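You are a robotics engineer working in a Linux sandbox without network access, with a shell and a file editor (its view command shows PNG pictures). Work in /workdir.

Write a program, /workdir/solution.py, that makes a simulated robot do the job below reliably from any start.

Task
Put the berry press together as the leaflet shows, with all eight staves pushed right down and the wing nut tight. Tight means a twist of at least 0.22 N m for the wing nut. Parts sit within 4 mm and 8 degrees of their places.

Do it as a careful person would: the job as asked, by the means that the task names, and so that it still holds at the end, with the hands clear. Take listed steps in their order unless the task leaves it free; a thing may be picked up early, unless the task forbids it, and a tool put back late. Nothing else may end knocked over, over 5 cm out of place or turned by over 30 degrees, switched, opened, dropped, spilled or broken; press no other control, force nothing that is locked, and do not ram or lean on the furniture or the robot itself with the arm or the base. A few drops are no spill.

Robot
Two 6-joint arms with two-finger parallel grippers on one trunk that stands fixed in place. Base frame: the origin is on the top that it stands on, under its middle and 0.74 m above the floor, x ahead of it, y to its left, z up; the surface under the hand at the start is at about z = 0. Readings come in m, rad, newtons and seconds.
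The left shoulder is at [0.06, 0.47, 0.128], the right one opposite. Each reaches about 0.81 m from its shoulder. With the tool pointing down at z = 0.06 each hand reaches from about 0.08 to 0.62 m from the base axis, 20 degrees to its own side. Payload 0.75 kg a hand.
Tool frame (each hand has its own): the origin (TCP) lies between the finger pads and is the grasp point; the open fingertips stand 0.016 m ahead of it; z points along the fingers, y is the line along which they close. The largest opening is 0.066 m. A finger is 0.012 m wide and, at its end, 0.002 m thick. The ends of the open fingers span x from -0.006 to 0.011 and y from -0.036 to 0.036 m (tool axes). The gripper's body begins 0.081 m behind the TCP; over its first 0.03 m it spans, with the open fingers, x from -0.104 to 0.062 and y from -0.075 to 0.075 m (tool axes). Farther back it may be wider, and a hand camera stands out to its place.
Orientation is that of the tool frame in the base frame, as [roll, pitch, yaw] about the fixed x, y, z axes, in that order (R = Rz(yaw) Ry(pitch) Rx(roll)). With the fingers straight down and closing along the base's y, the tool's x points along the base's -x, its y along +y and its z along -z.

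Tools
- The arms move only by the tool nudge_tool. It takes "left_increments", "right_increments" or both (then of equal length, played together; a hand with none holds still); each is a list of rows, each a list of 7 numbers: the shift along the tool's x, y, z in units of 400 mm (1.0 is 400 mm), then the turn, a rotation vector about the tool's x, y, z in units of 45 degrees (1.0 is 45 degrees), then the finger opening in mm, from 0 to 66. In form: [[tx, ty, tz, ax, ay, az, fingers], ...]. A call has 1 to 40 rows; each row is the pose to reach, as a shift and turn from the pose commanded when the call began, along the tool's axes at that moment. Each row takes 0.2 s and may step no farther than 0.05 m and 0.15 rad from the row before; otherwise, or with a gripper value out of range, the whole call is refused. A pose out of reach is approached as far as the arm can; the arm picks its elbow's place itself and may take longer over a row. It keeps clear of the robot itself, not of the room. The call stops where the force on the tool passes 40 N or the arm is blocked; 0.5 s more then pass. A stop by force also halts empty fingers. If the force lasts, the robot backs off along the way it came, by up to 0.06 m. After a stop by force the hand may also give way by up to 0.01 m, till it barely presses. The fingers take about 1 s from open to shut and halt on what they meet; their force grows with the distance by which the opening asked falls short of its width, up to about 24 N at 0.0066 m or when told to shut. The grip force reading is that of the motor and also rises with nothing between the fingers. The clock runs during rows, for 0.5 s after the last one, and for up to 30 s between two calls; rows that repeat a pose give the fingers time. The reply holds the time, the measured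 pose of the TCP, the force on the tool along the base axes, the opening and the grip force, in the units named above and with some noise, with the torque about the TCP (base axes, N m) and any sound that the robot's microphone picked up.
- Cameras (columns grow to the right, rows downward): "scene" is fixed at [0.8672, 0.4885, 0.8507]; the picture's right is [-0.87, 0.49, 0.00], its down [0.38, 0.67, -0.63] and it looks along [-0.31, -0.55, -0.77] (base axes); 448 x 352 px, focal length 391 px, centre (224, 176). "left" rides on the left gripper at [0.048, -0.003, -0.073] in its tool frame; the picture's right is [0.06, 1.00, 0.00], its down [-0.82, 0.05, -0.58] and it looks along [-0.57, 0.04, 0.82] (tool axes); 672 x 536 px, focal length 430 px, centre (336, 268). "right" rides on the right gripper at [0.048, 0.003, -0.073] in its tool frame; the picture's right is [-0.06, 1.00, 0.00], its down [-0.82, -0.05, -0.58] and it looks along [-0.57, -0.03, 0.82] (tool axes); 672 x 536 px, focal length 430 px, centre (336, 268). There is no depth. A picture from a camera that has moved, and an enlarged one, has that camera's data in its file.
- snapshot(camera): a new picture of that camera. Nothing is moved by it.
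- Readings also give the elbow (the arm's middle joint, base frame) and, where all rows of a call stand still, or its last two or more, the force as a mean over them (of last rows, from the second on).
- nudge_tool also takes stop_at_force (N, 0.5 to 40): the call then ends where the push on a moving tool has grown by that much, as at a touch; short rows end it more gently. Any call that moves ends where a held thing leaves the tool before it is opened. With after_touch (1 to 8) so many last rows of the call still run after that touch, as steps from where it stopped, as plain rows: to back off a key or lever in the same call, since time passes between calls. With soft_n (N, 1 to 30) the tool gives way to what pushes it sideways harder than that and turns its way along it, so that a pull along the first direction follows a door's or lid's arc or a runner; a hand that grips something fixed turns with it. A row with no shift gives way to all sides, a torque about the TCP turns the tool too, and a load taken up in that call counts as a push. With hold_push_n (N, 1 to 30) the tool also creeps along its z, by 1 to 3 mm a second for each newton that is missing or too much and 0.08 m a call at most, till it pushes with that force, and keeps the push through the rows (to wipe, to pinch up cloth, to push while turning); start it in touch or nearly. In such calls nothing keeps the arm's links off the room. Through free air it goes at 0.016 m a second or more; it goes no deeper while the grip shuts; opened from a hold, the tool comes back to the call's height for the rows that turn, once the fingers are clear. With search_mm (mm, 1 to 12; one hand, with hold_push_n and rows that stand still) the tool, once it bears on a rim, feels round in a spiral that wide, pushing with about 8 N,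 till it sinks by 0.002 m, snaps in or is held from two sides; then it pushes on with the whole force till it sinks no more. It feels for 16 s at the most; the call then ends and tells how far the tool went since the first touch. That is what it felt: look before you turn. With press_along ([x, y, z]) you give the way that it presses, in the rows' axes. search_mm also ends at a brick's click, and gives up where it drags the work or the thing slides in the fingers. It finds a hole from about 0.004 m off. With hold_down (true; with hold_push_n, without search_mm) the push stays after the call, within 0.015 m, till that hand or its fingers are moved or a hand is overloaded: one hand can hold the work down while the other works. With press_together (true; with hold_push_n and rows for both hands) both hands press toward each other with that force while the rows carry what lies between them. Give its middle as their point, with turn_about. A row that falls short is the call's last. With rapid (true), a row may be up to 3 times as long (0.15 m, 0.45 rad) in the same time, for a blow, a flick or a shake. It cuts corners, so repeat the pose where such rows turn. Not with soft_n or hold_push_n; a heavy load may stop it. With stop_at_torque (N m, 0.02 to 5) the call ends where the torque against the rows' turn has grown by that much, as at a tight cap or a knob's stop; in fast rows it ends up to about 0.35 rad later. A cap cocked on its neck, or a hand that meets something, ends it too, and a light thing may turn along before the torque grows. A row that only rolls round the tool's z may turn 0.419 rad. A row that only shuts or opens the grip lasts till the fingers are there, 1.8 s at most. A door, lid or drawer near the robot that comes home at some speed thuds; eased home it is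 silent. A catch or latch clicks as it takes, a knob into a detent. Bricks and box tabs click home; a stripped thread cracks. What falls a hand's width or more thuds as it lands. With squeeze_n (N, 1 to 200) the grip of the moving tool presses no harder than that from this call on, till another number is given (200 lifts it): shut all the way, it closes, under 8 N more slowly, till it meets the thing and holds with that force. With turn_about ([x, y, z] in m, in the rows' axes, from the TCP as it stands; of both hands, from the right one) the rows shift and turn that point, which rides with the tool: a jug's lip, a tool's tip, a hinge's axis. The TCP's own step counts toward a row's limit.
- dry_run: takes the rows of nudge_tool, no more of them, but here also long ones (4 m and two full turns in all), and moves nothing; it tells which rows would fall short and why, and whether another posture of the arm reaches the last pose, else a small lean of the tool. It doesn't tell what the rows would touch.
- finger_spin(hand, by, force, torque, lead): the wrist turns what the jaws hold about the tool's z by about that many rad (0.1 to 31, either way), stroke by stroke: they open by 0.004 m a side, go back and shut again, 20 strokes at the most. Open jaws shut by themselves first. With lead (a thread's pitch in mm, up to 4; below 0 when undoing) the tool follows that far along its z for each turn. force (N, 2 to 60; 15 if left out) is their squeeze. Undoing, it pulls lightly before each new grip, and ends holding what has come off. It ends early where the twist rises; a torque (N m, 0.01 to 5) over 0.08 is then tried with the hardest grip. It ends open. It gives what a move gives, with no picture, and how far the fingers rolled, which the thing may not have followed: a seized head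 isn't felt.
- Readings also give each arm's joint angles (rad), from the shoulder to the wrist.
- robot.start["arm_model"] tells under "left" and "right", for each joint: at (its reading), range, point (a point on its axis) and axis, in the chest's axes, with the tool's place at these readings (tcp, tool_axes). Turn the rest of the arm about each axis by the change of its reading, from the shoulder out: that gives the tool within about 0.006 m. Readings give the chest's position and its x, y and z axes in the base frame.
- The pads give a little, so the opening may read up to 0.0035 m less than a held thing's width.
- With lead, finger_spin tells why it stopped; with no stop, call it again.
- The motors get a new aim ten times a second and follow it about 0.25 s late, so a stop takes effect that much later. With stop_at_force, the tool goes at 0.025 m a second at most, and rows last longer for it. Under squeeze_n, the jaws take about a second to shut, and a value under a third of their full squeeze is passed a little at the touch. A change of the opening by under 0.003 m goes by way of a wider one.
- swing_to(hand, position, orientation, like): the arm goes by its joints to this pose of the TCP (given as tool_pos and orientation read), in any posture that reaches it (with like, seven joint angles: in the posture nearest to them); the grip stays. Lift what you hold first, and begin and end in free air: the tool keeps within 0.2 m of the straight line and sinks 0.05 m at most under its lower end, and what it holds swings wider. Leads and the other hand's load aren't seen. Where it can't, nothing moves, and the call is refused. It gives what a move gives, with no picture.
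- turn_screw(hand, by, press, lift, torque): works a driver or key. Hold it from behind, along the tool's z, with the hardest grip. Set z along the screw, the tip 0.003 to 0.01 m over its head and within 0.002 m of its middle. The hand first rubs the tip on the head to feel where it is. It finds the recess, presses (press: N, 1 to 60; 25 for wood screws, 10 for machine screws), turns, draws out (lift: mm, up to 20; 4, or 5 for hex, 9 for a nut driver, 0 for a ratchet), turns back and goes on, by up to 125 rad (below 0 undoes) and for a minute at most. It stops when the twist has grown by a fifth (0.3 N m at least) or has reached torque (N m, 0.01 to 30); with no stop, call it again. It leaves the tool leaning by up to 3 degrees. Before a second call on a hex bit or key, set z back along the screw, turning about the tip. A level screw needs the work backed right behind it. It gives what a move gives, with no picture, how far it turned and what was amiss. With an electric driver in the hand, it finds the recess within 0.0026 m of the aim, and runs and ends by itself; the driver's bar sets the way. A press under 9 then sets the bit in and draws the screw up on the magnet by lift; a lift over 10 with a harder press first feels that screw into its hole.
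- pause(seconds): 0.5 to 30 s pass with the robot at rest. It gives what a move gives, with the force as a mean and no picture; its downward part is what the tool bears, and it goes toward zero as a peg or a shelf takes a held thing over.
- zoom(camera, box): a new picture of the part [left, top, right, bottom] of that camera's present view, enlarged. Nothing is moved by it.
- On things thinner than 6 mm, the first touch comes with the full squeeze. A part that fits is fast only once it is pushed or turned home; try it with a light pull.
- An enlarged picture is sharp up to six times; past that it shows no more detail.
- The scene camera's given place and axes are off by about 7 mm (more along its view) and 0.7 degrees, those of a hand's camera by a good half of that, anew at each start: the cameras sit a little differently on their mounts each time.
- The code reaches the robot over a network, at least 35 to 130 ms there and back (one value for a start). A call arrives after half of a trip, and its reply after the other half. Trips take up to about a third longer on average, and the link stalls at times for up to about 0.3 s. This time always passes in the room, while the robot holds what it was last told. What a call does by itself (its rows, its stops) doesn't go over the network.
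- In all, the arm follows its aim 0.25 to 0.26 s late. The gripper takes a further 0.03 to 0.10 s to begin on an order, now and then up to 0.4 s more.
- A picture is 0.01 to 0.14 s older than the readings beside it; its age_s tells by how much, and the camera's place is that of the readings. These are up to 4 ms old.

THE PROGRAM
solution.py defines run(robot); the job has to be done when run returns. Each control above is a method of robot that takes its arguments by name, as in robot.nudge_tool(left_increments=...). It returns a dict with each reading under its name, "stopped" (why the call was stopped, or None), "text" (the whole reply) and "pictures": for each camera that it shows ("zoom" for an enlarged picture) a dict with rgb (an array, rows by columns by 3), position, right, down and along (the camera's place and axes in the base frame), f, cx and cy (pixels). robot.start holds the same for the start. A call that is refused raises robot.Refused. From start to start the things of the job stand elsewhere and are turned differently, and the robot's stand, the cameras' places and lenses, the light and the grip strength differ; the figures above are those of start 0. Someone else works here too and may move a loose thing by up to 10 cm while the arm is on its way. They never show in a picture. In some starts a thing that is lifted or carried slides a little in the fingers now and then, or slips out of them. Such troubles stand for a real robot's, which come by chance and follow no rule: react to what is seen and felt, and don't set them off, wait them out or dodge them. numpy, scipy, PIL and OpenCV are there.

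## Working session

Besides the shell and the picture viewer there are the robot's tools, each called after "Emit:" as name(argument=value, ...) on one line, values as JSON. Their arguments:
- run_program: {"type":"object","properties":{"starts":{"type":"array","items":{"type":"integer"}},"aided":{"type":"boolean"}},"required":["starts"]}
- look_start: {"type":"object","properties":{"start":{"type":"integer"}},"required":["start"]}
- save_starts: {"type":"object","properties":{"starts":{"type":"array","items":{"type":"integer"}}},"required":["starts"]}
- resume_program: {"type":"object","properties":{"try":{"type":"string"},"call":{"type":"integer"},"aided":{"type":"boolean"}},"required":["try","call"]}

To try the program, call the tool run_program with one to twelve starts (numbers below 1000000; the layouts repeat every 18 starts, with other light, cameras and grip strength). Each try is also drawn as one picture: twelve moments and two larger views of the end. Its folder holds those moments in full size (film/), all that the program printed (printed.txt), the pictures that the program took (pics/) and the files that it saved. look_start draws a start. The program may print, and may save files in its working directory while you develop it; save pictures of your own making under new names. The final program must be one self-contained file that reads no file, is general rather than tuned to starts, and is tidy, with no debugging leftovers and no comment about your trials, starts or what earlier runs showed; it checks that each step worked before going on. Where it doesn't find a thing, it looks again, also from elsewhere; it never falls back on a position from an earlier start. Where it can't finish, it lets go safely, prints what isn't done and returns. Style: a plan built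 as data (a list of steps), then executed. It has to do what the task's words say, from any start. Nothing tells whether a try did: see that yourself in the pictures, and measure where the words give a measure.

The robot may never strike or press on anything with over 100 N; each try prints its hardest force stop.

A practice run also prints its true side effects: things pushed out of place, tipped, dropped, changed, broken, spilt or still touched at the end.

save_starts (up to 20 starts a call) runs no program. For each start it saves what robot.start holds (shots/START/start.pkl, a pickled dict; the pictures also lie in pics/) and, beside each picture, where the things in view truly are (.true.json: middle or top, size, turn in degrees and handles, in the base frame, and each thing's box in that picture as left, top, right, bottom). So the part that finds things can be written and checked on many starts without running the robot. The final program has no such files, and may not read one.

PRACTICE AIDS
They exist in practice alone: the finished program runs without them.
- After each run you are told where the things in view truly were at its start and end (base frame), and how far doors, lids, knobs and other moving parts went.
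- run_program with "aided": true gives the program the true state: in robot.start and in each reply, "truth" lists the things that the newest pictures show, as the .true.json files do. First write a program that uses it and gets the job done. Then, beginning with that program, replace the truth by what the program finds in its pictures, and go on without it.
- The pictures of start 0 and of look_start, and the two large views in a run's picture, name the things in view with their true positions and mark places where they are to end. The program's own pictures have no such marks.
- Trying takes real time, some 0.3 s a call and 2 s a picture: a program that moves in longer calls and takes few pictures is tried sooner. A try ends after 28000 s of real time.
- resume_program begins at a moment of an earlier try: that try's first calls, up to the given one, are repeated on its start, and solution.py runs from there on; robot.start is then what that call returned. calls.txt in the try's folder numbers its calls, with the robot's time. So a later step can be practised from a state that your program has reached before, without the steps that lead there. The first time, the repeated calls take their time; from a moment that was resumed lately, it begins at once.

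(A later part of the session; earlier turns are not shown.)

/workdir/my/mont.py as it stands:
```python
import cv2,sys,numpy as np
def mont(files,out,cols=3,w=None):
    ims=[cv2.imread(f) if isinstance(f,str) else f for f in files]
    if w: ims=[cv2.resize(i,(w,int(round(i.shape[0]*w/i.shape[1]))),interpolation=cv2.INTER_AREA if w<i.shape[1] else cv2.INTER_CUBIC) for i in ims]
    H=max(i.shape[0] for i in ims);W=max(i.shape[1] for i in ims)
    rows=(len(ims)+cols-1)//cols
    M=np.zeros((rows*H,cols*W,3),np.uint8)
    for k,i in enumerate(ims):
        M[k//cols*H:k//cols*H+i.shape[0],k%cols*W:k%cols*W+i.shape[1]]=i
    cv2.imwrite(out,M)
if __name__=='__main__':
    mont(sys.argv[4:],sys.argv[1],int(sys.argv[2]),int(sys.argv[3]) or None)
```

```bash
cd /workdir; ls; ls src my; wc -l src/*.py; cat src/a_geometry.py src/b_shapes.py
```

```text
my
pics
runs
shots
solution.py
src
start0
my:
__pycache__
a.png
b.png
cad.py
cal.pkl
cams.pkl
dev.py
kin.py
leaf.png
mont.py
scenes0.png
scenes1.png
t1.py
t10.py
t11.py
t12.py
t13.py
t14.py
t2.py
t3.py
t4.py
t5.py
t6.py
t7.py
t8.py
t9.py
vis.py

src:
a_geometry.py
b_shapes.py
c_parts.py
d_vision.py
e_belief.py
f_finding.py
  113 src/a_geometry.py
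  117 src/b_shapes.py
  183 src/c_parts.py
  239 src/d_vision.py
   94 src/e_belief.py
  123 src/f_finding.py
  869 total
import itertools
from dataclasses import dataclass, field

import cv2
import numpy as np
from scipy.spatial import ConvexHull
from scipy.spatial.transform import Rotation

cv2.setNumThreads(1)

MM = 0.001
DEG = np.pi / 180
EX, EY, EZ = np.eye(3)


class Trouble(Exception):
    """A step did not go as planned."""


# ---------------------------------------------------------------- poses (4 x 4 matrices)

def rot(vector):
    return cv2.Rodrigues(np.array(vector, float))[0]


def rotvec(matrix):
    return Rotation.from_matrix(matrix[:3, :3]).as_rotvec()


def pose(position=(0, 0, 0), axes=None):
    T = np.eye(4)
    T[:3, 3] = position
    if axes is not None:
        T[:3, :3] = axes[:3, :3]
    return T


def shift(x=0.0, y=0.0, z=0.0):
    return pose((x, y, z))


def turn(axis, angle):
    return pose(axes=rot(np.asarray(axis, float) * angle))


def inv(T):
    return pose(-T[:3, :3].T @ T[:3, 3], T[:3, :3].T)


def apply(T, points):
    return np.asarray(points) @ T[:3, :3].T + T[:3, 3]


def nudged(T, step):
    """T shifted by step[:3] and turned about its own origin by step[3:], both in the outer frame's axes."""
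    return pose(T[:3, 3] + step[:3], rot(step[3:]) @ T[:3, :3])


def step_between(A, B):
    """The step with nudged(A, step) == B."""
    return np.concatenate([B[:3, 3] - A[:3, 3], rotvec(B[:3, :3] @ A[:3, :3].T)])


def moved(T, offset):
    return pose(T[:3, 3] + offset, T)


def norm(v):
    return float(np.linalg.norm(v))


def unit(v):
    v = np.asarray(v, float)
    return v / np.maximum(np.linalg.norm(v, axis=-1, keepdims=True), 1e-12)


def skew(v):
    return np.array([[0, -v[2], v[1]], [v[2], 0, -v[0]], [-v[1], v[0], 0]])


def cross(a, b):
    return skew(a) @ b


def carry(origin, new_origin):
    """Turns a small step about one point into the same step about another."""
    matrix = np.eye(6)
    matrix[:3, 3:] = skew(origin - new_origin)
    return matrix


def wrap(angle, period=2 * np.pi):
    return (angle + period / 2) % period - period / 2


def heading_of(v):
    return float(np.arctan2(v[1], v[0]))


def angle_between(a, b):
    return float(np.arccos(np.clip(unit(a) @ unit(b), -1, 1)))


def aligning(a, b):
    """The smallest rotation that takes direction a to direction b."""
    return rot(unit(cross(a, b)) * angle_between(a, b))


def spread_of(shifts, turns, axes=np.eye(3)):
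    """The covariance of a step from standard deviations (m, rad) along the given axes."""
    root = np.zeros((6, 6))
    root[:3, :3], root[3:, 3:] = axes[:3, :3] * shifts, axes[:3, :3] * turns
    return root @ root.T


# ---------------------------------------------------------------- shapes

SHARP, OUTLINE, HOLLOW = 0, 1, 2


class Shape:
    """Points along a thing's edges, with the faces that meet there, and the convex solids it is made of."""

    def __init__(self, spacing=2 * MM):
        self.spacing = spacing
        self.rows, self.solids, self.pieces = [], [], []

    def edge(self, a, b, face1, face2, kind=SHARP, T=np.eye(4)):
        a, b = apply(T, [a, b])
        count = max(1, round(norm(b - a) / self.spacing))
        rest = np.concatenate([unit(b - a), T[:3, :3] @ unit(face1), T[:3, :3] @ unit(face2), [kind]])
        self.rows += [np.concatenate([a + (b - a) * (k + 0.5) / count, rest]) for k in range(count)]

    def loop(self, outline, z, up, hole=False, kind=SHARP, T=np.eye(4)):
        """The rim of a counter-clockwise outline on a face that looks up (1) or down (-1)."""
        for a, b in zip(outline, np.roll(outline, -1, 0)):
            side = np.array([b[1] - a[1], a[0] - b[0], 0]) * (-1 if hole else 1)
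            self.edge([*a, z], [*b, z], up * EZ, side, kind, T)

    def hull(self, corners):
        self.solids.append(np.unique(ConvexHull(corners).equations.round(6), axis=0))
        self.pieces.append(np.asarray(corners))

    def solid(self, outline, low, high, T=np.eye(4)):
        self.hull(apply(T, [[*p, z] for z in (low, high) for p in outline]))

    def prism(self, outline, low, high, T=np.eye(4), smooth=False, rims=(True, True), uprights=True):
        self.solid(outline, low, high, T)
        for wanted, z, up in zip(rims, (low, high), (-1, 1)):
            if wanted:
                self.loop(outline, z, up, T=T)
        along = np.roll(outline, -1, 0) - outline
        sides = np.c_[along[:, 1], -along[:, 0], np.zeros(len(along))]
        for k, p in enumerate(outline if uprights else []):
            self.edge([*p, low], [*p, high], sides[k - 1], sides[k], OUTLINE if smooth else SHARP, T)

    def cylinder(self, radius, low, high, rims=(True, True)):
        count = int(np.clip(2 * np.pi * radius / self.spacing, 24, 64))
        self.prism(circle(radius, count), low, high, smooth=True, rims=rims)

    def bore(self, radius, low, high):
        self.loop(circle(radius), low, -1, True)
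        self.loop(circle(radius), high, 1, True)

    def done(self):
        rows = np.array(self.rows).reshape(-1, 13)
        self.points, self.tangents, self.face1, self.face2 = (rows[:, k:k + 3] for k in (0, 3, 6, 9))
        self.kind = rows[:, 12]
        self.planes = np.vstack(self.solids)
        self.firsts = np.cumsum([0] + [len(planes) for planes in self.solids[:-1]])
        self.skin = thinned(np.vstack([self.points, *map(skin_of, self.pieces)]), max(4 * MM, self.spacing))
        self.corners = np.vstack(self.pieces)
        self.corners = self.corners[ConvexHull(self.corners).vertices]
        self.low, self.high = self.corners.min(0), self.corners.max(0)
        self.middle = (self.low + self.high) / 2
        self.radius = np.linalg.norm(self.corners - self.middle, axis=1).max()
        return self

    def facing(self, eye):
        """Which edge points an eye (in the shape's frame) would see if nothing were in between."""
        to_eye = unit(eye - self.points)
        a, b = (to_eye * self.face1).sum(1), (to_eye * self.face2).sum(1)
        return np.where(self.kind == SHARP, np.maximum(a, b) > 0.03,
                        np.where(self.kind == OUTLINE, a * b < 0, np.minimum(a, b) > 0.03))

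    def hides(self, points, eye, grow=-0.3 * MM):
        """Which points the solids hide from the eye, all in the shape's frame."""
        depth = points @ self.planes[:, :3].T + self.planes[:, 3] - grow
        rate = self.planes[:, :3] @ eye + self.planes[:, 3] - grow - depth
        meet = -depth / np.where(np.abs(rate) < 1e-12, 1e-12, rate)
        enter = np.maximum.reduceat(np.where(rate <= -1e-12, meet, 0), self.firsts, 1)
        leave = np.minimum.reduceat(np.where(rate > -1e-12, meet, 1), self.firsts, 1)
        return (np.maximum(enter, 0) < np.minimum(leave, 1)).any(1)

    def distance(self, T, points, far=0.05):
        """About how far the nearest of the points lies from the shape at T, up to far."""
        local = (points - T[:3, 3]) @ T[:3, :3]
        local = local[((local > self.low - far) & (local < self.high + far)).all(1)]
        if not len(local):
            return far
        heights = local @ self.planes[:, :3].T + self.planes[:, 3]
        return min(far, np.maximum.reduceat(heights, self.firsts, 1).min())


def skin_of(corners, spacing=6 * MM):
    """Points on the edges and across the faces of the corners' convex hull."""
    pairs = {tuple(sorted(pair)) for face in ConvexHull(corners).simplices for pair in itertools.combinations(face, 2)}
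    return np.vstack([np.linspace(corners[a], corners[b], 2 + int(norm(corners[a] - corners[b]) / spacing))
                      for a, b in pairs])


def thinned(points, cell):
    return points[np.unique(np.round(points / cell), axis=0, return_index=True)[1]]


def circle(radius, count=24, start=0.0):
    angles = start + np.arange(count) * 2 * np.pi / count
    return radius * np.c_[np.cos(angles), np.sin(angles)]


def octagon(apothem):
    return circle(apothem / np.cos(np.pi / 8), 8, np.pi / 8)


def rectangle(x0, x1, y0, y1):
    return np.array([[x0, y0], [x1, y0], [x1, y1], [x0, y1]])


def centred(length, width):
    return rectangle(-length / 2, length / 2, -width / 2, width / 2)
```

```bash
cd /workdir; cat src/c_parts.py src/d_vision.py
```

```text
# ---------------------------------------------------------------- the parts, the board and the hand

BOARD_TOP = 14 * MM
BOARD_SIZE = np.array([329, 819]) * MM
PAN_FLOOR, PAN_RADIUS, SPINDLE_TOP = 27 * MM, 77 * MM, 171 * MM
SLOT_RADIUS = 50.7 * MM
FINGER_TIP = 16 * MM
PAD_MIDDLE = 3 * MM


def pan_shape():
    s = Shape(3 * MM)
    outer, inner, top, bottom = PAN_RADIUS, 73 * MM, 43 * MM, 24.5 * MM
    s.solid(circle(outer, 32), bottom, PAN_FLOOR)
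    half = np.array([1, np.tan(np.pi / 24)])
    for k in range(1, 24):
        s.solid([r * half * [1, side] for r in (inner, outer - 0.6 * MM) for side in (-1, 1)], PAN_FLOOR, top,
                turn(EZ, (k - 6) * np.pi / 12))
    for a, b in itertools.pairwise(circle(1, 144, -np.pi / 2)[5:-4]):
        out = np.r_[a + b, 0]
        for r, z, faces, kind in ((outer, top, (EZ, out), SHARP), (inner, top, (EZ, -out), SHARP),
                                  (inner, PAN_FLOOR, (EZ, -out), HOLLOW), (outer, bottom, (-EZ, out), SHARP)):
            s.edge([*a * r, z], [*b * r, z], *faces, kind)
    for x in (-12.4, 10.4):
        s.prism(rectangle(x, x + 2, -100, -77) * MM, 23 * MM, 41 * MM)
    s.prism(rectangle(-10.4, 10.4, -100, -77) * MM, 23 * MM, PAN_FLOOR, uprights=False)
    s.cylinder(5.9 * MM, PAN_FLOOR, SPINDLE_TOP)
    for k in range(4):
        s.prism(rectangle(62, 67, -9, 9) * MM, PAN_FLOOR, 37 * MM, turn(EZ, (k + 0.5) * np.pi / 2))
    return s.done()


def cage_shape():
    s = Shape(2.5 * MM)
    outer, inner = 59.7 * MM, 41.4 * MM
    half = np.array([1, np.tan(np.pi / 8)])
    for low, high in np.array([[-30, -18.5], [18.5, 30]]) * MM:
        for k in range(8):
            T = turn(EZ, k * np.pi / 4)
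            s.solid([r * half * [1, side] for r in (inner, outer) for side in (-1, 1)], low, high, T)
            s.loop(rectangle(44.6, 56.8, -14.7, 14.7) * MM, high, 1, True, T=T)
        for z, up in ((low, -1), (high, 1)):
            s.loop(octagon(outer), z, up)
            s.loop(octagon(inner), z, up, True)
    for k in range(4):
        s.prism(rectangle(47, 60.7, -5, 5) * MM, -18.5 * MM, 18.5 * MM, turn(EZ, (k - 0.25) * np.pi / 2),
                rims=(False, False))
    for k in range(2):
        s.prism(rectangle(59.7, 82, -10.7, 10.7) * MM, 17.5 * MM, 30 * MM, turn(EZ, k * np.pi))
    return s.done()


def stave_shape():
    s = Shape()
    big, small, shoulder, end = centred(11, 28) * MM, centred(7, 24) * MM, 38 * MM, 40 * MM
    s.hull([[*p, up * z] for outline, z in ((big, shoulder), (small, end)) for p in outline for up in (-1, 1)])
    sides = [-EY, EX, EY, -EX]
    for k in range(4):
        s.edge([*big[k], -shoulder], [*big[k], shoulder], sides[k - 1], sides[k])
        for up in (-1, 1):
            bevel = sides[k] + up * EZ
            s.edge([*big[k], up * shoulder], [*big[k - 3], up * shoulder], sides[k], bevel, OUTLINE)
            s.edge([*small[k], up * end], [*small[k - 3], up * end], up * EZ, bevel)
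    return s.done()


def ring_shape(radius, height, bore):
    s = Shape()
    s.cylinder(radius, -height / 2, height / 2)
    s.bore(bore, -height / 2, height / 2)
    return s.done()


def plate_shape():
    s = Shape()
    s.cylinder(39 * MM, -17 * MM, -5 * MM)
    s.cylinder(16 * MM, -5 * MM, 17 * MM, rims=(False, True))
    s.loop(circle(16 * MM, 40), -5 * MM, 1, kind=HOLLOW)
    s.bore(7.6 * MM, -17 * MM, 17 * MM)
    return s.done()


def block_shape():
    s = Shape()
    s.prism(centred(72, 30) * MM, -8 * MM, 8 * MM)
    s.bore(7 * MM, -8 * MM, 8 * MM)
    return s.done()


def nut_shape():
    s = Shape(1.5 * MM)
    s.cylinder(13 * MM, -9 * MM, 9 * MM)
    s.bore(6.3 * MM, -9 * MM, 9 * MM)
    wing = np.array([[11, -6], [26, -0.6], [29, 17.6], [21, 19], [11, 8.6]]) * MM
    for k in range(2):
        s.prism(wing, -3.25 * MM, 3.25 * MM, turn(EZ, k * np.pi) @ turn(EX, np.pi / 2))
    return s.done()


def board_shape():
    s = Shape(10 * MM)
    s.prism(centred(*BOARD_SIZE), 0, BOARD_TOP)
    return s.done()


def leaflet_shape(width=0.419, length=0.302, lean=29 * DEG, foot=0.19):
    """The leaflet's frame lies under the middle of its lower edge, with x towards the board."""
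    s = Shape(10 * MM)
    face = turn(EY, np.pi / 2 - lean)
    s.prism(rectangle(-length, 0, -width / 2, width / 2), -2 * MM, 0, face, rims=(False, True), uprights=False)
    for y in np.linspace(-width / 2, width / 2, 20)[:-1]:
        s.solid(rectangle(-length, 0, y, y + width / 19), -2 * MM, -1 * MM, face)
    s.solid(rectangle(-foot, 0, -width / 2, width / 2), 0, 2 * MM)
    return s.done()


def finger_shape(side):
    """A finger at zero opening, in the tool's frame; side is the sign of its y."""
    def corner(back, front, outer):
        x = PAD_MIDDLE + (5.8 * MM + 0.205 * back if front else -5.8 * MM - 0.345 * back)
        return np.array([x, side * (min(1.2 * MM + 0.4 * back, 27 * MM) if outer else 0.087 * back), FINGER_TIP - back])

    s = Shape(1 * MM)
    for a, b in (((0, 1, 1), (40 * MM, 1, 1)), ((0, 0, 0), (40 * MM, 0, 0)), ((0, 1, 0), (0, 0, 0))):
        s.edge(corner(*a), corner(*b), EX, EX)
    s.hull([corner(back, front, outer) for back in (0, 65 * MM) for front in (0, 1) for outer in (0, 1)])
    s.solid(rectangle(-31, 30, side * 5, side * 28) * MM, -73 * MM, -49 * MM)
    return s.done()


def palm_shape():
    """The rail, the two cameras and the wrist, each somewhat larger than it is."""
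    s = Shape(10 * MM)
    for outline, low, high in (((-36, 36, -82, 82), -116, -70), ((-108, -36, -27, 27), -145, -75),
                               ((36, 68, -17, 17), -105, -63), ((-45, 45, -40, 40), -225, -116)):
        s.solid(rectangle(*outline) * MM, low * MM, high * MM)
    return s.done()


def link_shape():
    s = Shape(15 * MM)
    s.solid(octagon(42 * MM), -0.03, 0.33)
    return s.done()


BOARD, LEAFLET, PALM, LINK = board_shape(), leaflet_shape(), palm_shape(), link_shape()
FINGERS = {side: finger_shape(side) for side in (-1, 1)}

UPRIGHT, FLIPPED = np.eye(4), turn(EX, np.pi)
X_UP, Y_UP = turn(EY, -np.pi / 2), turn(EX, np.pi / 2)


@dataclass(eq=False)
class Kind:
    name: str
    shape: Shape
    fold: int                 # it looks the same this many times in a turn about its z; 0 if it is round
    flips: bool               # it looks the same upside down
    rests: list               # the ways it can lie on a flat top, the wanted one first
    leans: tuple = ()         # tilts at which it may lie on the board's edge
    twins: int = 1            # it looks much the same this many times within one fold

    def height(self, axes):
        """How high its origin is when it stands on a flat top, turned like this."""
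        return -(self.shape.corners @ axes[2, :3]).min()

    def likes(self, round_fold=24):
        """The turns that leave it looking the same."""
        fold = self.fold or round_fold
        return [turn(EZ, 2 * np.pi * k / fold) @ flip for flip in (UPRIGHT, FLIPPED)[:1 + self.flips]
                for k in range(fold)]


PAN = Kind("pan", pan_shape(), 1, False, [UPRIGHT], twins=72)
CAGE = Kind("cage", cage_shape(), 2, False, [UPRIGHT], (9 * DEG,), twins=4)
STAVE = Kind("stave", stave_shape(), 2, True, [X_UP, Y_UP], (20 * DEG,))
TUBE = Kind("drain tube", ring_shape(13 * MM, 50 * MM, 8.2 * MM), 0, True, [UPRIGHT, X_UP], (18 * DEG,))
PLATE = Kind("pressing plate", plate_shape(), 0, False, [UPRIGHT], (14 * DEG,))
BLOCK = Kind("pressing block", block_shape(), 2, True, [UPRIGHT, Y_UP], (15 * DEG, 29 * DEG))
COLLAR = Kind("thrust collar", ring_shape(17 * MM, 10 * MM, 7.8 * MM), 0, True, [UPRIGHT], (30 * DEG, 50 * DEG))
NUT = Kind("wing nut", nut_shape(), 2, False, [UPRIGHT])


# ---------------------------------------------------------------- fitting shapes to pictures

BINS = 12
EDGE_CONTRAST = 0.016


class View:
    """A picture, its camera's pose (x right, y down, z along) and maps of its edges."""

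    def __init__(self, rgb, f, centre, camera, mask=None):
        self.rgb, self.f, self.centre, self.camera = rgb, f, np.asarray(centre, float), camera
        self.height, self.width = rgb.shape[:2]
        self.mask = np.zeros(rgb.shape[:2], bool) if mask is None else mask
        self.slopes, self.maps = None, {}

    @staticmethod
    def of(picture):
        axes = np.c_[picture["right"], picture["down"], picture["along"]]
        camera = pose(picture["position"], Rotation.from_matrix(axes).as_matrix())
        return View(np.asarray(picture["rgb"]), picture["f"], [picture["cx"] - 0.5, picture["cy"] - 0.5], camera)

    def part(self, pixels, border, shrink=1):
        """The part of the picture round some pixels, or None if there is next to nothing of it."""
        size = [self.width, self.height]
        low = np.clip(np.floor(pixels.min(0) - border), 0, size).astype(int)
        count = (np.clip(np.ceil(pixels.max(0) + border), 0, size).astype(int) - low) // shrink
        if count.min() < 12:
            return None
        window = np.s_[low[1]:low[1] + count[1] * shrink, low[0]:low[0] + count[0] * shrink]
        rgb = cv2.resize(self.rgb[window], count.tolist(), interpolation=cv2.INTER_AREA)
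        mask = self.mask[window].reshape(count[1], shrink, count[0], shrink).any((1, 3))
        return View(rgb, self.f / shrink, (self.centre - low + 0.5) / shrink - 0.5, self.camera, mask)

    @property
    def eye(self):
        return self.camera[:3, 3]

    def project(self, points):
        local = (np.asarray(points) - self.eye) @ self.camera[:3, :3]
        return self.centre + self.f * local[..., :2] / np.maximum(local[..., 2:], 5e-3)

    def on_level(self, pixels, z):
        xy = (np.asarray(pixels, float) - self.centre) / self.f
        rays = np.concatenate([xy, np.ones(xy.shape[:-1] + (1,))], -1) @ self.camera[:3, :3].T
        return self.eye + rays * (z - self.eye[2]) / np.minimum(rays[..., 2:], -1e-3)

    def shows(self, pixels, border=3):
        u, v = np.round(pixels).astype(int).T
        inside = (u >= border) & (v >= border) & (u < self.width - border) & (v < self.height - border)
        return inside & ~self.mask[np.clip(v, 0, self.height - 1), np.clip(u, 0, self.width - 1)]

    def pixel_rates(self, points):
        """How the pixels of points change as the points move: n x 2 x 3."""
        axes = self.camera[:3, :3]
        local = (points - self.eye) @ axes
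        z = local[:, 2, None, None]
        return self.f / z * (axes.T[:2] - local[:, :2, None] / z * axes.T[2])

    def gradients(self):
        """Each colour's slopes along the rows and columns, as shares of its brightness nearby."""
        if self.slopes is None:
            colour = cv2.GaussianBlur(self.rgb.astype(np.float32), (0, 0), 0.9)
            gain = 0.125 / (cv2.blur(colour, (21, 21)) + 30) * ~self.mask[..., None]
            self.slopes = cv2.Sobel(colour, cv2.CV_32F, 1, 0) * gain, cv2.Sobel(colour, cv2.CV_32F, 0, 1) * gain
        return self.slopes

    def edge_maps(self, blur):
        """For each direction, how much each pixel lies near an edge of that direction (0 to 255)."""
        if 0 not in self.maps:
            gx, gy = self.gradients()
            xx, yy, xy = (np.einsum("ijk,ijk->ij", a, b) / 3 for a, b in ((gx, gx), (gy, gy), (gx, gy)))
            size = np.sqrt(xx + yy)
            across = 0.5 * np.arctan2(2 * xy, xx - yy)
            v, u = np.indices(size.shape, np.float32)
            du, dv = np.cos(across), np.sin(across)
            beside = [cv2.remap(size, u + s * du, v + s * dv, cv2.INTER_LINEAR) for s in (-1, 1)]
            ridge = size >= np.maximum(*beside)
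            strength = 255 * size[ridge] ** 2 / (size[ridge] ** 2 + EDGE_CONTRAST ** 2)
            off = wrap(across[ridge] - np.arange(BINS)[:, None] * np.pi / BINS, np.pi)
            self.maps[0] = np.zeros((BINS, *size.shape), np.uint8)
            self.maps[0][:, ridge] = strength * np.exp(-0.5 * (off / 0.22) ** 2)
        if blur not in self.maps:
            disc = cv2.getStructuringElement(cv2.MORPH_ELLIPSE, (2 * (blur // 2) + 1,) * 2)
            self.maps[blur] = np.array([cv2.GaussianBlur(cv2.dilate(m, disc), (0, 0), 0.5 + 0.4 * blur)
                                        for m in self.maps[0]])
        return self.maps[blur]

    def edges_across(self, pixels, normals, reach):
        """Along each normal, the offset and strength of the edge that best continues it."""
        steps = np.arange(-reach - 1, reach + 1.01, 0.5, dtype=np.float32)
        u, v = (pixels[:, :, None] + normals[:, :, None] * steps).astype(np.float32).transpose(1, 0, 2)
        gx, gy = (cv2.remap(g, u, v, cv2.INTER_LINEAR) for g in self.gradients())
        nx, ny = normals[:, 0, None, None], normals[:, 1, None, None]
        size = np.sqrt(((gx * nx + gy * ny) ** 2).mean(2))
        slant = np.sqrt(((gx * ny - gy * nx) ** 2).mean(2))
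        left, mid, right = size[:, :-2], size[:, 1:-1], size[:, 2:]
        peak = (mid >= left) & (mid > right) & (slant[:, 1:-1] < 0.6 * mid)
        strength = peak * mid ** 2 / (mid ** 2 + EDGE_CONTRAST ** 2)
        best = np.argmax(strength * np.exp(-0.5 * (steps[1:-1] / (0.6 * reach)) ** 2), 1)
        rows = np.arange(len(best))
        a, b, c = left[rows, best], mid[rows, best], right[rows, best]
        fine = np.clip(0.5 * (a - c) / np.minimum(a - 2 * b + c, -1e-9), -1, 1)
        return steps[1:-1][best] + 0.5 * fine, strength[rows, best]


def unhidden(points, eye, others):
    """Which points none of the other bodies [(shape, pose)] hides from the eye."""
    keep = np.ones(len(points), bool)
    rays = unit(points - eye)
    for shape, T in others:
        middle = apply(T, shape.middle) - eye
        near = keep & (middle @ middle - (rays @ middle) ** 2 < shape.radius ** 2)
        if near.any():
            back = inv(T)
            keep[near] = ~shape.hides(apply(back, points[near]), apply(back, eye))
    return keep


def visible_edges(view, shape, T, others=(), most=700, clipped=True):
    """Edge points of a shape at T that the view shows: positions, pixels, pixel normals and pixel rates."""
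    chosen = np.flatnonzero(shape.facing(apply(inv(T), view.eye)))
    if len(chosen) > most:
        chosen = chosen[np.linspace(0, len(chosen) - 1, most).astype(int)]
    points = apply(T, shape.points[chosen])
    keep = (points - view.eye) @ view.camera[:3, 2] > 0.02
    if clipped:
        keep &= view.shows(view.project(points))
    keep[keep] = unhidden(points[keep], view.eye, [(shape, T), *others])
    chosen, points = chosen[keep], points[keep]
    rates = view.pixel_rates(points)
    along = np.einsum("nij,nj->ni", rates, shape.tangents[chosen] @ T[:3, :3].T)
    keep = np.linalg.norm(along, axis=1) > 0.25 * np.linalg.norm(rates, axis=(1, 2)) / np.sqrt(2)
    normals = unit(along[:, ::-1] * [-1, 1])
    return points[keep], view.project(points[keep]), normals[keep], rates[keep]


def direction_bins(normals):
    return np.round(np.arctan2(normals[:, 1], normals[:, 0]) / np.pi * BINS).astype(int) % BINS


def gather(view, bodies, step, origin, others):
    """Visible edge points of bodies that make a step about origin: pixels, normals and rates by the step."""
    motion = pose(origin + step[:3], rot(step[3:])) @ pose(-origin)
    placed = [(shape, motion @ T) for shape, T in bodies]
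    found = [visible_edges(view, shape, T, [*others, *placed[:k], *placed[k + 1:]])
             for k, (shape, T) in enumerate(placed)]
    points, pixels, normals, rates = (np.concatenate(part) for part in zip(*found))
    return pixels, normals, np.concatenate([rates, np.cross((points - origin - step[:3])[:, None], rates)], 2)


def search(view, pixels, normals, rates, count=2500):
    """A random search, from coarse to fine, for steps that lay edge points on the picture's edges.

    The rates are by a step of unit spread, and so are the steps that it returns.
    """
    random = np.random.default_rng(1)
    keep = random.permutation(len(pixels))[:260]
    pixels, bins, rates = pixels[keep].astype(np.float32) + 0.5, direction_bins(normals[keep]), rates[keep]
    stiffness = np.einsum("nia,nib->ab", rates, rates) / len(rates)
    flat = rates.reshape(-1, 6).T.astype(np.float32)

    def merit(tries, blur):
        u, v = (pixels + (tries.astype(np.float32) @ flat).reshape(len(tries), -1, 2)).transpose(2, 0, 1)
        u, v = np.clip(u, 0, view.width - 1).astype(np.int32), np.clip(v, 0, view.height - 1).astype(np.int32)
        return view.edge_maps(blur)[bins, v, u].mean(1) / (255 if blur > 1 else 128) - 0.004 * (tries ** 2).sum(1)

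    def distinct(tries, merits, apart, most):
        kept = []
        for k in np.argsort(-merits)[:300]:
            gaps = tries[kept] - tries[k]
            if np.all(np.einsum("na,ab,nb->n", gaps, stiffness, gaps) > apart ** 2):
                kept.append(k)
                if len(kept) == most:
                    break
        return tries[kept]

    width = np.sqrt(np.trace(stiffness))
    blurs = [b for b in (12, 6, 3, 1) if b <= max(3, width / 2)]
    tries = np.vstack([np.zeros(6), random.normal(size=(int(min(count, 60 * width ** 1.5)), 6))])
    for blur, most in zip(blurs, (24, 16, 10, 6)[-len(blurs):]):
        jitter = np.linalg.cholesky(np.linalg.inv(np.eye(6) * 2 + stiffness / (0.6 * blur + 0.5) ** 2))
        tries = distinct(tries, merit(tries, blur), blur, most)
        for scale in (1.5, 1.0, 0.6):
            more = tries[:, None] + random.normal(size=(len(tries), 50, 6)) @ jitter.T * scale
            more[:, 0] = tries
            merits = merit(more.reshape(-1, 6), blur).reshape(len(tries), -1)
            tries = more[np.arange(len(tries)), merits.argmax(1)]
    return distinct(tries, merit(tries, 1), 1.5, 3 if width > 4 else 1)


@dataclass
class Fit:
    step: np.ndarray          # what the bodies have to move by
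    spread: np.ndarray        # the covariance of that step
    score: float = 0.0        # how well their edges then lie on the picture's, from 0 to 1
    count: int = 0            # how many edge points are in view


def score_of(normals, strengths, gaps):
    """The share of edge points that lie on edges of the picture, with the worst direction counting half."""
    hits = strengths * np.exp(-0.5 * (gaps / 1.2) ** 2)
    every = normals.T @ normals + 2 * np.eye(2)
    matched = normals.T @ (normals * hits[:, None]) + 2 * hits.mean() * np.eye(2)
    return float(hits.mean() + np.linalg.eigvals(np.linalg.solve(every, matched)).real.min()) / 2


def polish(view, bodies, origin, spread, step, others):
    """Least squares on the distances between the bodies' edges and the picture's."""
    prior = np.linalg.inv(spread)
    for reach in (4, 3, 2, 2):
        pixels, normals, rates = gather(view, bodies, step, origin, others)
        if len(pixels) < 12:
            return Fit(step, spread)
        gaps, strengths = view.edges_across(pixels, normals, reach)
        rows = np.einsum("ni,nia->na", normals, rates)
        change = np.zeros(6)
        for _ in range(4):
            left = gaps - rows @ change
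            weights = strengths / (1 + (left / (0.35 * reach)) ** 2) ** 2 * min(0.5, 60 / len(gaps))
            information = rows.T @ (rows * weights[:, None])
            change = np.linalg.solve(information + prior, rows.T @ (weights * gaps) - prior @ step)
        step = np.concatenate([step[:3] + change[:3], rotvec(rot(change[3:]) @ rot(step[3:]))])
    return Fit(step, np.linalg.inv(information + prior), score_of(normals, strengths, left), len(gaps))


def fit(view, bodies, origin, spread, others=()):
    """Moves bodies [(shape, pose)] as one, within the spread of a step about origin, to match the view."""
    root = np.linalg.cholesky(spread)
    pixels, normals, rates = gather(view, bodies, np.zeros(6), origin, others)
    if len(pixels) < 12:
        return Fit(np.zeros(6), spread)
    rates = rates @ root
    near = view.part(pixels, 25 + 3 * np.sqrt((rates ** 2).sum(2).max()))
    steps = search(near, pixels + near.centre - view.centre, normals, rates) @ root.T
    fits = [polish(near, bodies, origin, spread, step, others) for step in steps]
    most = max(f.count for f in fits) + 1
    return max(fits, key=lambda f: f.score * (f.count / most) ** 0.3 - 0.003 * f.step @ np.linalg.solve(spread, f.step))
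```

```bash
cd /workdir; cat src/e_belief.py src/f_finding.py; cat my/vis.py my/t13.py my/t14.py
```

```text
# ---------------------------------------------------------------- what is known, and how well

class Belief:
    """One Kalman filter over the errors of the arms, the cameras and the things."""

    def __init__(self):
        self.spread, self.members = np.zeros((0, 0)), []

    def add(self, member, spread):
        start = len(self.spread)
        self.spread = np.pad(self.spread, (0, len(spread)))
        self.spread[start:, start:] = spread
        self.members.append(member)
        return slice(start, len(self.spread))

    def blank(self):
        return np.zeros((6, len(self.spread)))

    def redefine(self, span, rates, noise):
        """The errors in span become rates @ errors, plus new noise."""
        mixed = rates @ self.spread
        self.spread[span], self.spread[:, span] = mixed, mixed.T
        self.spread[span, span] = mixed @ rates.T + noise

    def absorb(self, rates, before, step, after):
        """Takes in that rates @ errors, with the spread before, turned out as step with the spread after."""
        gain = np.linalg.solve(before, rates @ self.spread).T
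        self.spread -= gain @ (before - after) @ gain.T
        self.spread = (self.spread + self.spread.T) / 2
        change = gain @ step
        for member in self.members:
            member.correct(change[member.span])

    def measure(self, rates, value, deviations):
        before = rates @ self.spread @ rates.T + np.diag(np.square(deviations))
        self.absorb(rates, before, value, 0 * before)


class Frame:
    """A pose that is known roughly, in the base frame or riding on a parent."""

    def __init__(self, belief, parent, local, spread):
        self.belief, self.parent, self.local = belief, parent, local
        self.span = belief.add(self, spread)

    def correct(self, change):
        self.local = nudged(self.local, change)

    @property
    def pose(self):
        return self.local if self.parent is None else self.parent.pose @ self.local

    @property
    def position(self):
        return self.pose[:3, 3]

    def parent_axes(self):
        return np.eye(6) if self.parent is None else np.kron(np.eye(2), self.parent.pose[:3, :3])

    def rates_on(self, parent):
        """How a point here would move with the belief's errors if it rode on parent."""
        return self.belief.blank() if parent is None else carry(parent.pose[:3, 3], self.position) @ parent.rates()

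    def rates(self):
        rates = self.rates_on(self.parent)
        rates[:, self.span] += self.parent_axes()
        return rates

    def put(self, T, spread, parent=None):
        """Forgets the old pose: it is at T, with that spread (base axes) against the parent."""
        self.parent, self.local = parent, T if parent is None else inv(parent.pose) @ T
        self.belief.redefine(self.span, self.belief.blank(), 0)
        self.loosen(spread)

    def attach(self, parent):
        T, rates = self.pose, self.rates() - self.rates_on(parent)
        self.parent, self.local = parent, T if parent is None else inv(parent.pose) @ T
        self.belief.redefine(self.span, self.parent_axes().T @ rates, 0)

    def loosen(self, spread):
        self.belief.spread[self.span, self.span] += self.parent_axes().T @ spread @ self.parent_axes()


class Thing(Frame):
    def __init__(self, belief, kind):
        super().__init__(belief, None, np.eye(4), np.zeros((6, 6)))
        self.kind, self.shape = kind, kind.shape
        self.found = self.fitted = False

    @property
    def body(self):
        return self.shape, self.pose


# ---------------------------------------------------------------- finding things anywhere in a picture

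CELL = 0.115


def beyond_board(board, points):
    """How far points lie outside the board's outline (below 0 inside it)."""
    return (np.abs(apply(inv(board), points)[..., :2]) - BOARD_SIZE / 2).max(-1)


def lying_ways(kind, board, place):
    """Ways in which a kind of thing may be turned at a place: flat, or leaning off a near edge of the board."""
    ways = [(np.eye(4), rest) for rest in kind.rests]
    local = apply(inv(board), place)
    for k in range(2):
        if abs(abs(local[k]) - BOARD_SIZE[k] / 2) < CELL / 2 + 0.02:
            ways += [(turn(cross(EZ, board[:3, k]) * np.sign(local[k]), lean), kind.rests[0]) for lean in kind.leans]
    for tilt, rest in ways:
        if rest is UPRIGHT:
            span = 2 * np.pi / (kind.fold * kind.twins) if kind.fold else 0.1
        else:
            span = np.pi if kind.flips else 2 * np.pi
        for yaw in np.arange(0, span - 0.01, 9 * DEG):
            yield tilt @ turn(EZ, yaw) @ rest


def candidates_in_cell(view, kinds, board, place):
    """The best matches [(merit, kind, pose)] of the kinds' outlines in one square of the table."""
    square = place + np.c_[centred(CELL, CELL), np.zeros(4)]
    if ((square - view.eye) @ view.camera[:3, 2]).min() < 0.05 or not view.shows(view.project([*square, place])).any():
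        return
    scale = view.f / ((place - view.eye) @ view.camera[:3, 2])
    shrink = max(1, round(1.45 * MM * scale))
    border = int(max(kind.shape.radius + norm(kind.shape.middle) for kind in kinds) * scale / shrink) + 25
    near = view.part(view.project(square), border * shrink, shrink)
    if near is None:
        return
    corners = np.clip(near.project(square), 0, [near.width - 1, near.height - 1]).astype(int)
    low, size = corners.min(0), np.ptp(corners, axis=0) + 1
    maps = near.edge_maps(2).astype(np.int16)
    maps = np.pad(maps - maps.sum(0, np.int16) // BINS, ((0, 0), (border, border), (border, border)))
    windows = np.lib.stride_tricks.sliding_window_view(maps, size[::-1], (1, 2))
    for kind in kinds:
        best, which, poses = np.zeros(size[::-1], np.float32), np.zeros(size[::-1], int), []
        for way in lying_ways(kind, board, place):
            T = pose(place + EZ * kind.height(way), way)
            _, pixels, normals, _ = visible_edges(near, kind.shape, T, most=int(60 + 1500 * kind.shape.radius), clipped=False)
            u, v = (low + border + np.round(pixels - near.project(place)).astype(int).clip(-border, border)).T
            main = np.abs(normals @ np.linalg.eigh(normals.T @ normals)[1][:, 1]) > 0.85
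            bins = direction_bins(normals)
            merit = np.minimum(*(windows[bins[g], v[g], u[g]].sum(0, np.int16) / np.float32(128 * max(g.sum(), 8))
                                 for g in (main, ~main)))
            which[merit > best] = len(poses)
            best = np.maximum(best, merit)
            poses.append(T)
        peaks = (best == cv2.dilate(best, np.ones((13, 13), np.uint8))) & (best > 0.17)
        for v, u in np.argwhere(peaks):
            T = moved(poses[which[v, u]], near.on_level(low + [u, v], place[2]) - place)
            yield float(best[v, u]), kind, T


def outline_of(view, shape, T):
    return cv2.convexHull(np.clip(view.project(apply(T, shape.corners)), -9999, 9999).astype(np.float32))


def shared(outline, other):
    """The share of a convex outline's area that another covers."""
    return cv2.intersectConvexConvex(outline, other)[0] / max(cv2.contourArea(outline), 1)


def covered(view, bodies):
    """The view with the bodies' outlines masked."""
    mask = view.mask.astype(np.uint8)
    for shape, T in bodies:
        for corners in shape.pieces:
            points = apply(T, corners)
            if ((points - view.eye) @ view.camera[:3, 2]).min() > 5 * MM:
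                cv2.fillConvexPoly(mask, cv2.convexHull(view.project(points).round().astype(np.int32)), 1)
    grown = cv2.dilate(mask, np.ones((5, 5), np.uint8)) > 0
    return View(view.rgb, view.f, view.centre, view.camera, grown)


def best_twin(view, kind, T, others):
    """Of the turns in which a thing looks much the same, the one that matches best."""
    near = view.part(view.project(apply(T, kind.shape.corners)), 30)

    def score(twin):
        _, pixels, normals, _ = visible_edges(near, kind.shape, twin, others)
        gaps, strengths = near.edges_across(pixels, normals, 3)
        return np.mean(strengths * np.exp(-0.5 * (gaps / 2) ** 2))

    return max((T @ turn(EZ, 2 * np.pi * k / (kind.fold * kind.twins)) for k in range(kind.twins)), key=score)


def refined(view, kind, T, board, others):
    """A rough match made exact: (score, kind, pose)."""
    leaning = kind.leans and abs(beyond_board(board, T[:3, 3])) < kind.shape.radius + 0.01
    tilt = (7 if leaning else 0.7) * DEG
    spread = spread_of(3 * MM, np.array([tilt, tilt, 5 * DEG]))
    match = fit(view, [(kind.shape, T)], T[:3, 3], spread, others)
    if kind.twins > 1 and match.score > 0.3:
        T = best_twin(view, kind, nudged(T, match.step), others)
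        match = fit(view, [(kind.shape, T)], T[:3, 3], spread / 2, others)
    T = nudged(T, match.step)
    whole = len(visible_edges(view, kind.shape, T, clipped=False)[0])
    return match.score * min(1, match.count / (0.6 * whole + 1)), kind, T


def spot(view, wanted, board, places, others):
    """Matches [(score, kind, pose)] for the wanted things {kind: number}, the best first."""
    rough = sorted((c for place in places for c in candidates_in_cell(view, list(wanted), board, place)),
                   key=lambda c: -c[0])
    matches = []
    for kind, number in wanted.items():
        tried = []
        for T in (c[2] for c in rough if c[1] is kind):
            apart = max(15 * MM, 0.4 * kind.shape.radius)
            if len(tried) < number + (2 if kind.twins > 1 else 6) and all(norm(T[:3, 3] - p) > apart for p in tried):
                tried.append(T[:3, 3])
                matches.append(refined(view, kind, T, board, others))
    return sorted(matches, key=lambda m: -m[0])
import glob,pickle,sys,numpy as np,cv2,time
np.set_printoptions(precision=4,suppress=True,linewidth=170)
for f in sorted(glob.glob('/workdir/src/*.py')): exec(compile(open(f).read(),f,'exec'))
sys.path.insert(0,'/workdir/my')
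from mont import mont
def overlay(view,things,others=(),scale=2,col=(0,255,0),im=None,crop=True,pad=25):
    if im is None: im=cv2.resize(np.ascontiguousarray(view.rgb[...,::-1]),None,fx=scale,fy=scale,interpolation=cv2.INTER_CUBIC)
    allp=[]
    for k,(s,T) in enumerate(things):
        _,px,n,_=visible_edges(view,s,T,[*others,*things[:k],*things[k+1:]])
        for p in px: cv2.circle(im,tuple(np.round(((p+.5)*scale-.5)*16).astype(int).tolist()),14,col,-1,cv2.LINE_AA,4)
        allp.append(px)
    allp=np.vstack(allp)
    if crop and len(allp):
        a=np.maximum((allp.min(0)-pad)*scale,0).astype(int);b=((allp.max(0)+pad)*scale).astype(int)
        im=im[a[1]:b[1],a[0]:b[0]]
    return im
def load(run,start=None): return pickle.load(open(glob.glob(f'/workdir/runs/{run:03d}_start{start if start is not None else chr(42)}/log.pkl')[0],'rb'))
def mosaic(st):
    d=pickle.load(open(f'/workdir/shots/{st}/start.pkl','rb')); b=View.of(d['pictures']['scene'])
    M=cv2.imread(f'/workdir/shots/{st}/mosaic.png')[...,::-1].copy(); mask=np.zeros(M.shape[:2],bool)
    for k in range(1,4): mask[k*352-3:k*352+3]=1; mask[:,k*448-3:k*448+3]=1
    return View(M,b.f*4,(b.centre+.5)*4-.5,b.camera,mask),d
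def truths(st):
    import json
    T={}
    for c in('scene','left','right'):
        for t in json.load(open(f'/workdir/shots/{st}/pics/000_{c}.true.json'))['things']:
            if t['centre'] not in [u['centre'] for u in T.setdefault(t['name'],[])]: T[t['name']].append(t)
    return T
def pan_pose(t): return pose([*t['centre'][:2],.014],turn(EZ,t['yaw']*DEG))@shift(y=.0115)
from vis import *
cams=pickle.load(open('cams.pkl','rb'))
NAME={PAN:'press pan',CAGE:'stave cage',STAVE:'oak stave',TUBE:'drain tube',PLATE:'pressing plate',BLOCK:'pressing block',COLLAR:'thrust collar',NUT:'wing nut'}
res={}
for st in map(int,sys.argv[1:]):
    v,d=mosaic(st); v.camera,F=cams[st]; T=truths(st); board=F@shift(.0557,-.2465)
    t=time.time()
    small=View.of(d['pictures']['scene']); small.camera=v.camera
    L=board@shift(-.21,.03); f=max((fit(small,[(LEAFLET,L@shift(y=y))],apply(L,[0,y,0]),spread_of(np.array([.012,.04,.001]),np.array([.3,.3,6])*DEG)) for y in (0,)),key=lambda f:f.score); L=nudged(L,f.step)
    l=inv(board)@L; line='leaf %.2f %s %.0f'%(f.score,l[:2,3].round(3),heading_of(l[:,0])/DEG)
    v=covered(v,[(LEAFLET,L)])
    P=[apply(board,[x,y,0]) for x in (np.arange(4)-1.75)*CELL for y in (np.arange(9)-4.3)*CELL]
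    P=[p+EZ*(BOARD_TOP if beyond_board(board,p)<-.03 else .007) for p in P]
    big=spot(v,{PAN:1,CAGE:1},board,P,[])
    t1=time.time()-t
    oth=[(k.shape,[m for m in big if m[1] is k][0][2]) for k in(PAN,CAGE)]
    small=spot(covered(v,oth),{STAVE:8,TUBE:1,PLATE:1,BLOCK:2,COLLAR:1,NUT:1},board,P,oth)
    for k,n in NAME.items():
        good=[];bad=[]
        for m in big+small:
            if m[1] is k:
                c=apply(m[2],k.shape.middle if k is not PAN else [0,-.0115,.0855]); e=min(norm(v.project(c)-v.project(t['centre'])) for t in T[n])
                if k.twins>1 and abs(wrap(heading_of(m[2][:,0])-T[n][0]['yaw']*DEG,2*np.pi/k.fold))>3*DEG: e=99
                (good if e<6 else bad).append(m)
        good=sorted([m[0] for m in good])[::-1][:len(T[n])]
        line+=' %s%s %.2f|%.2f'%(n.split()[1][:4],'!!' if len(good)<len(T[n]) else '',min(good or[0]),max([m[0] for m in bad]or[0]))
    print(st,'%.0f %.0fs'%(t1,time.time()-t),line,flush=True)
    pickle.dump([(m[0],m[1].name,m[2],0,0) for m in big+small],open(f'/tmp/det{st}.pkl','wb'))
from vis import *
cams=pickle.load(open('cams.pkl','rb'))
K={k.name:k for k in (PAN,CAGE,STAVE,TUBE,PLATE,BLOCK,COLLAR,NUT)}
ims=[]
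for st in map(int,sys.argv[1:]):
    v,d=mosaic(st); v.camera,F=cams[st]; im=np.ascontiguousarray(v.rgb[...,::-1])
    for sc,n,T,merit,cnt in pickle.load(open(f'/tmp/det{st}.pkl','rb')):
        overlay(v,[(K[n].shape,T)],scale=1,im=im,crop=False)
        cv2.putText(im,'%s %.2f'%(n.split()[-1][:3],sc),tuple(v.project(T[:3,3]).astype(int).tolist()),0,.8,(255,0,255),2)
    ims.append(im[150:,250:1650])
mont(ims,'a.png',2,950)
```

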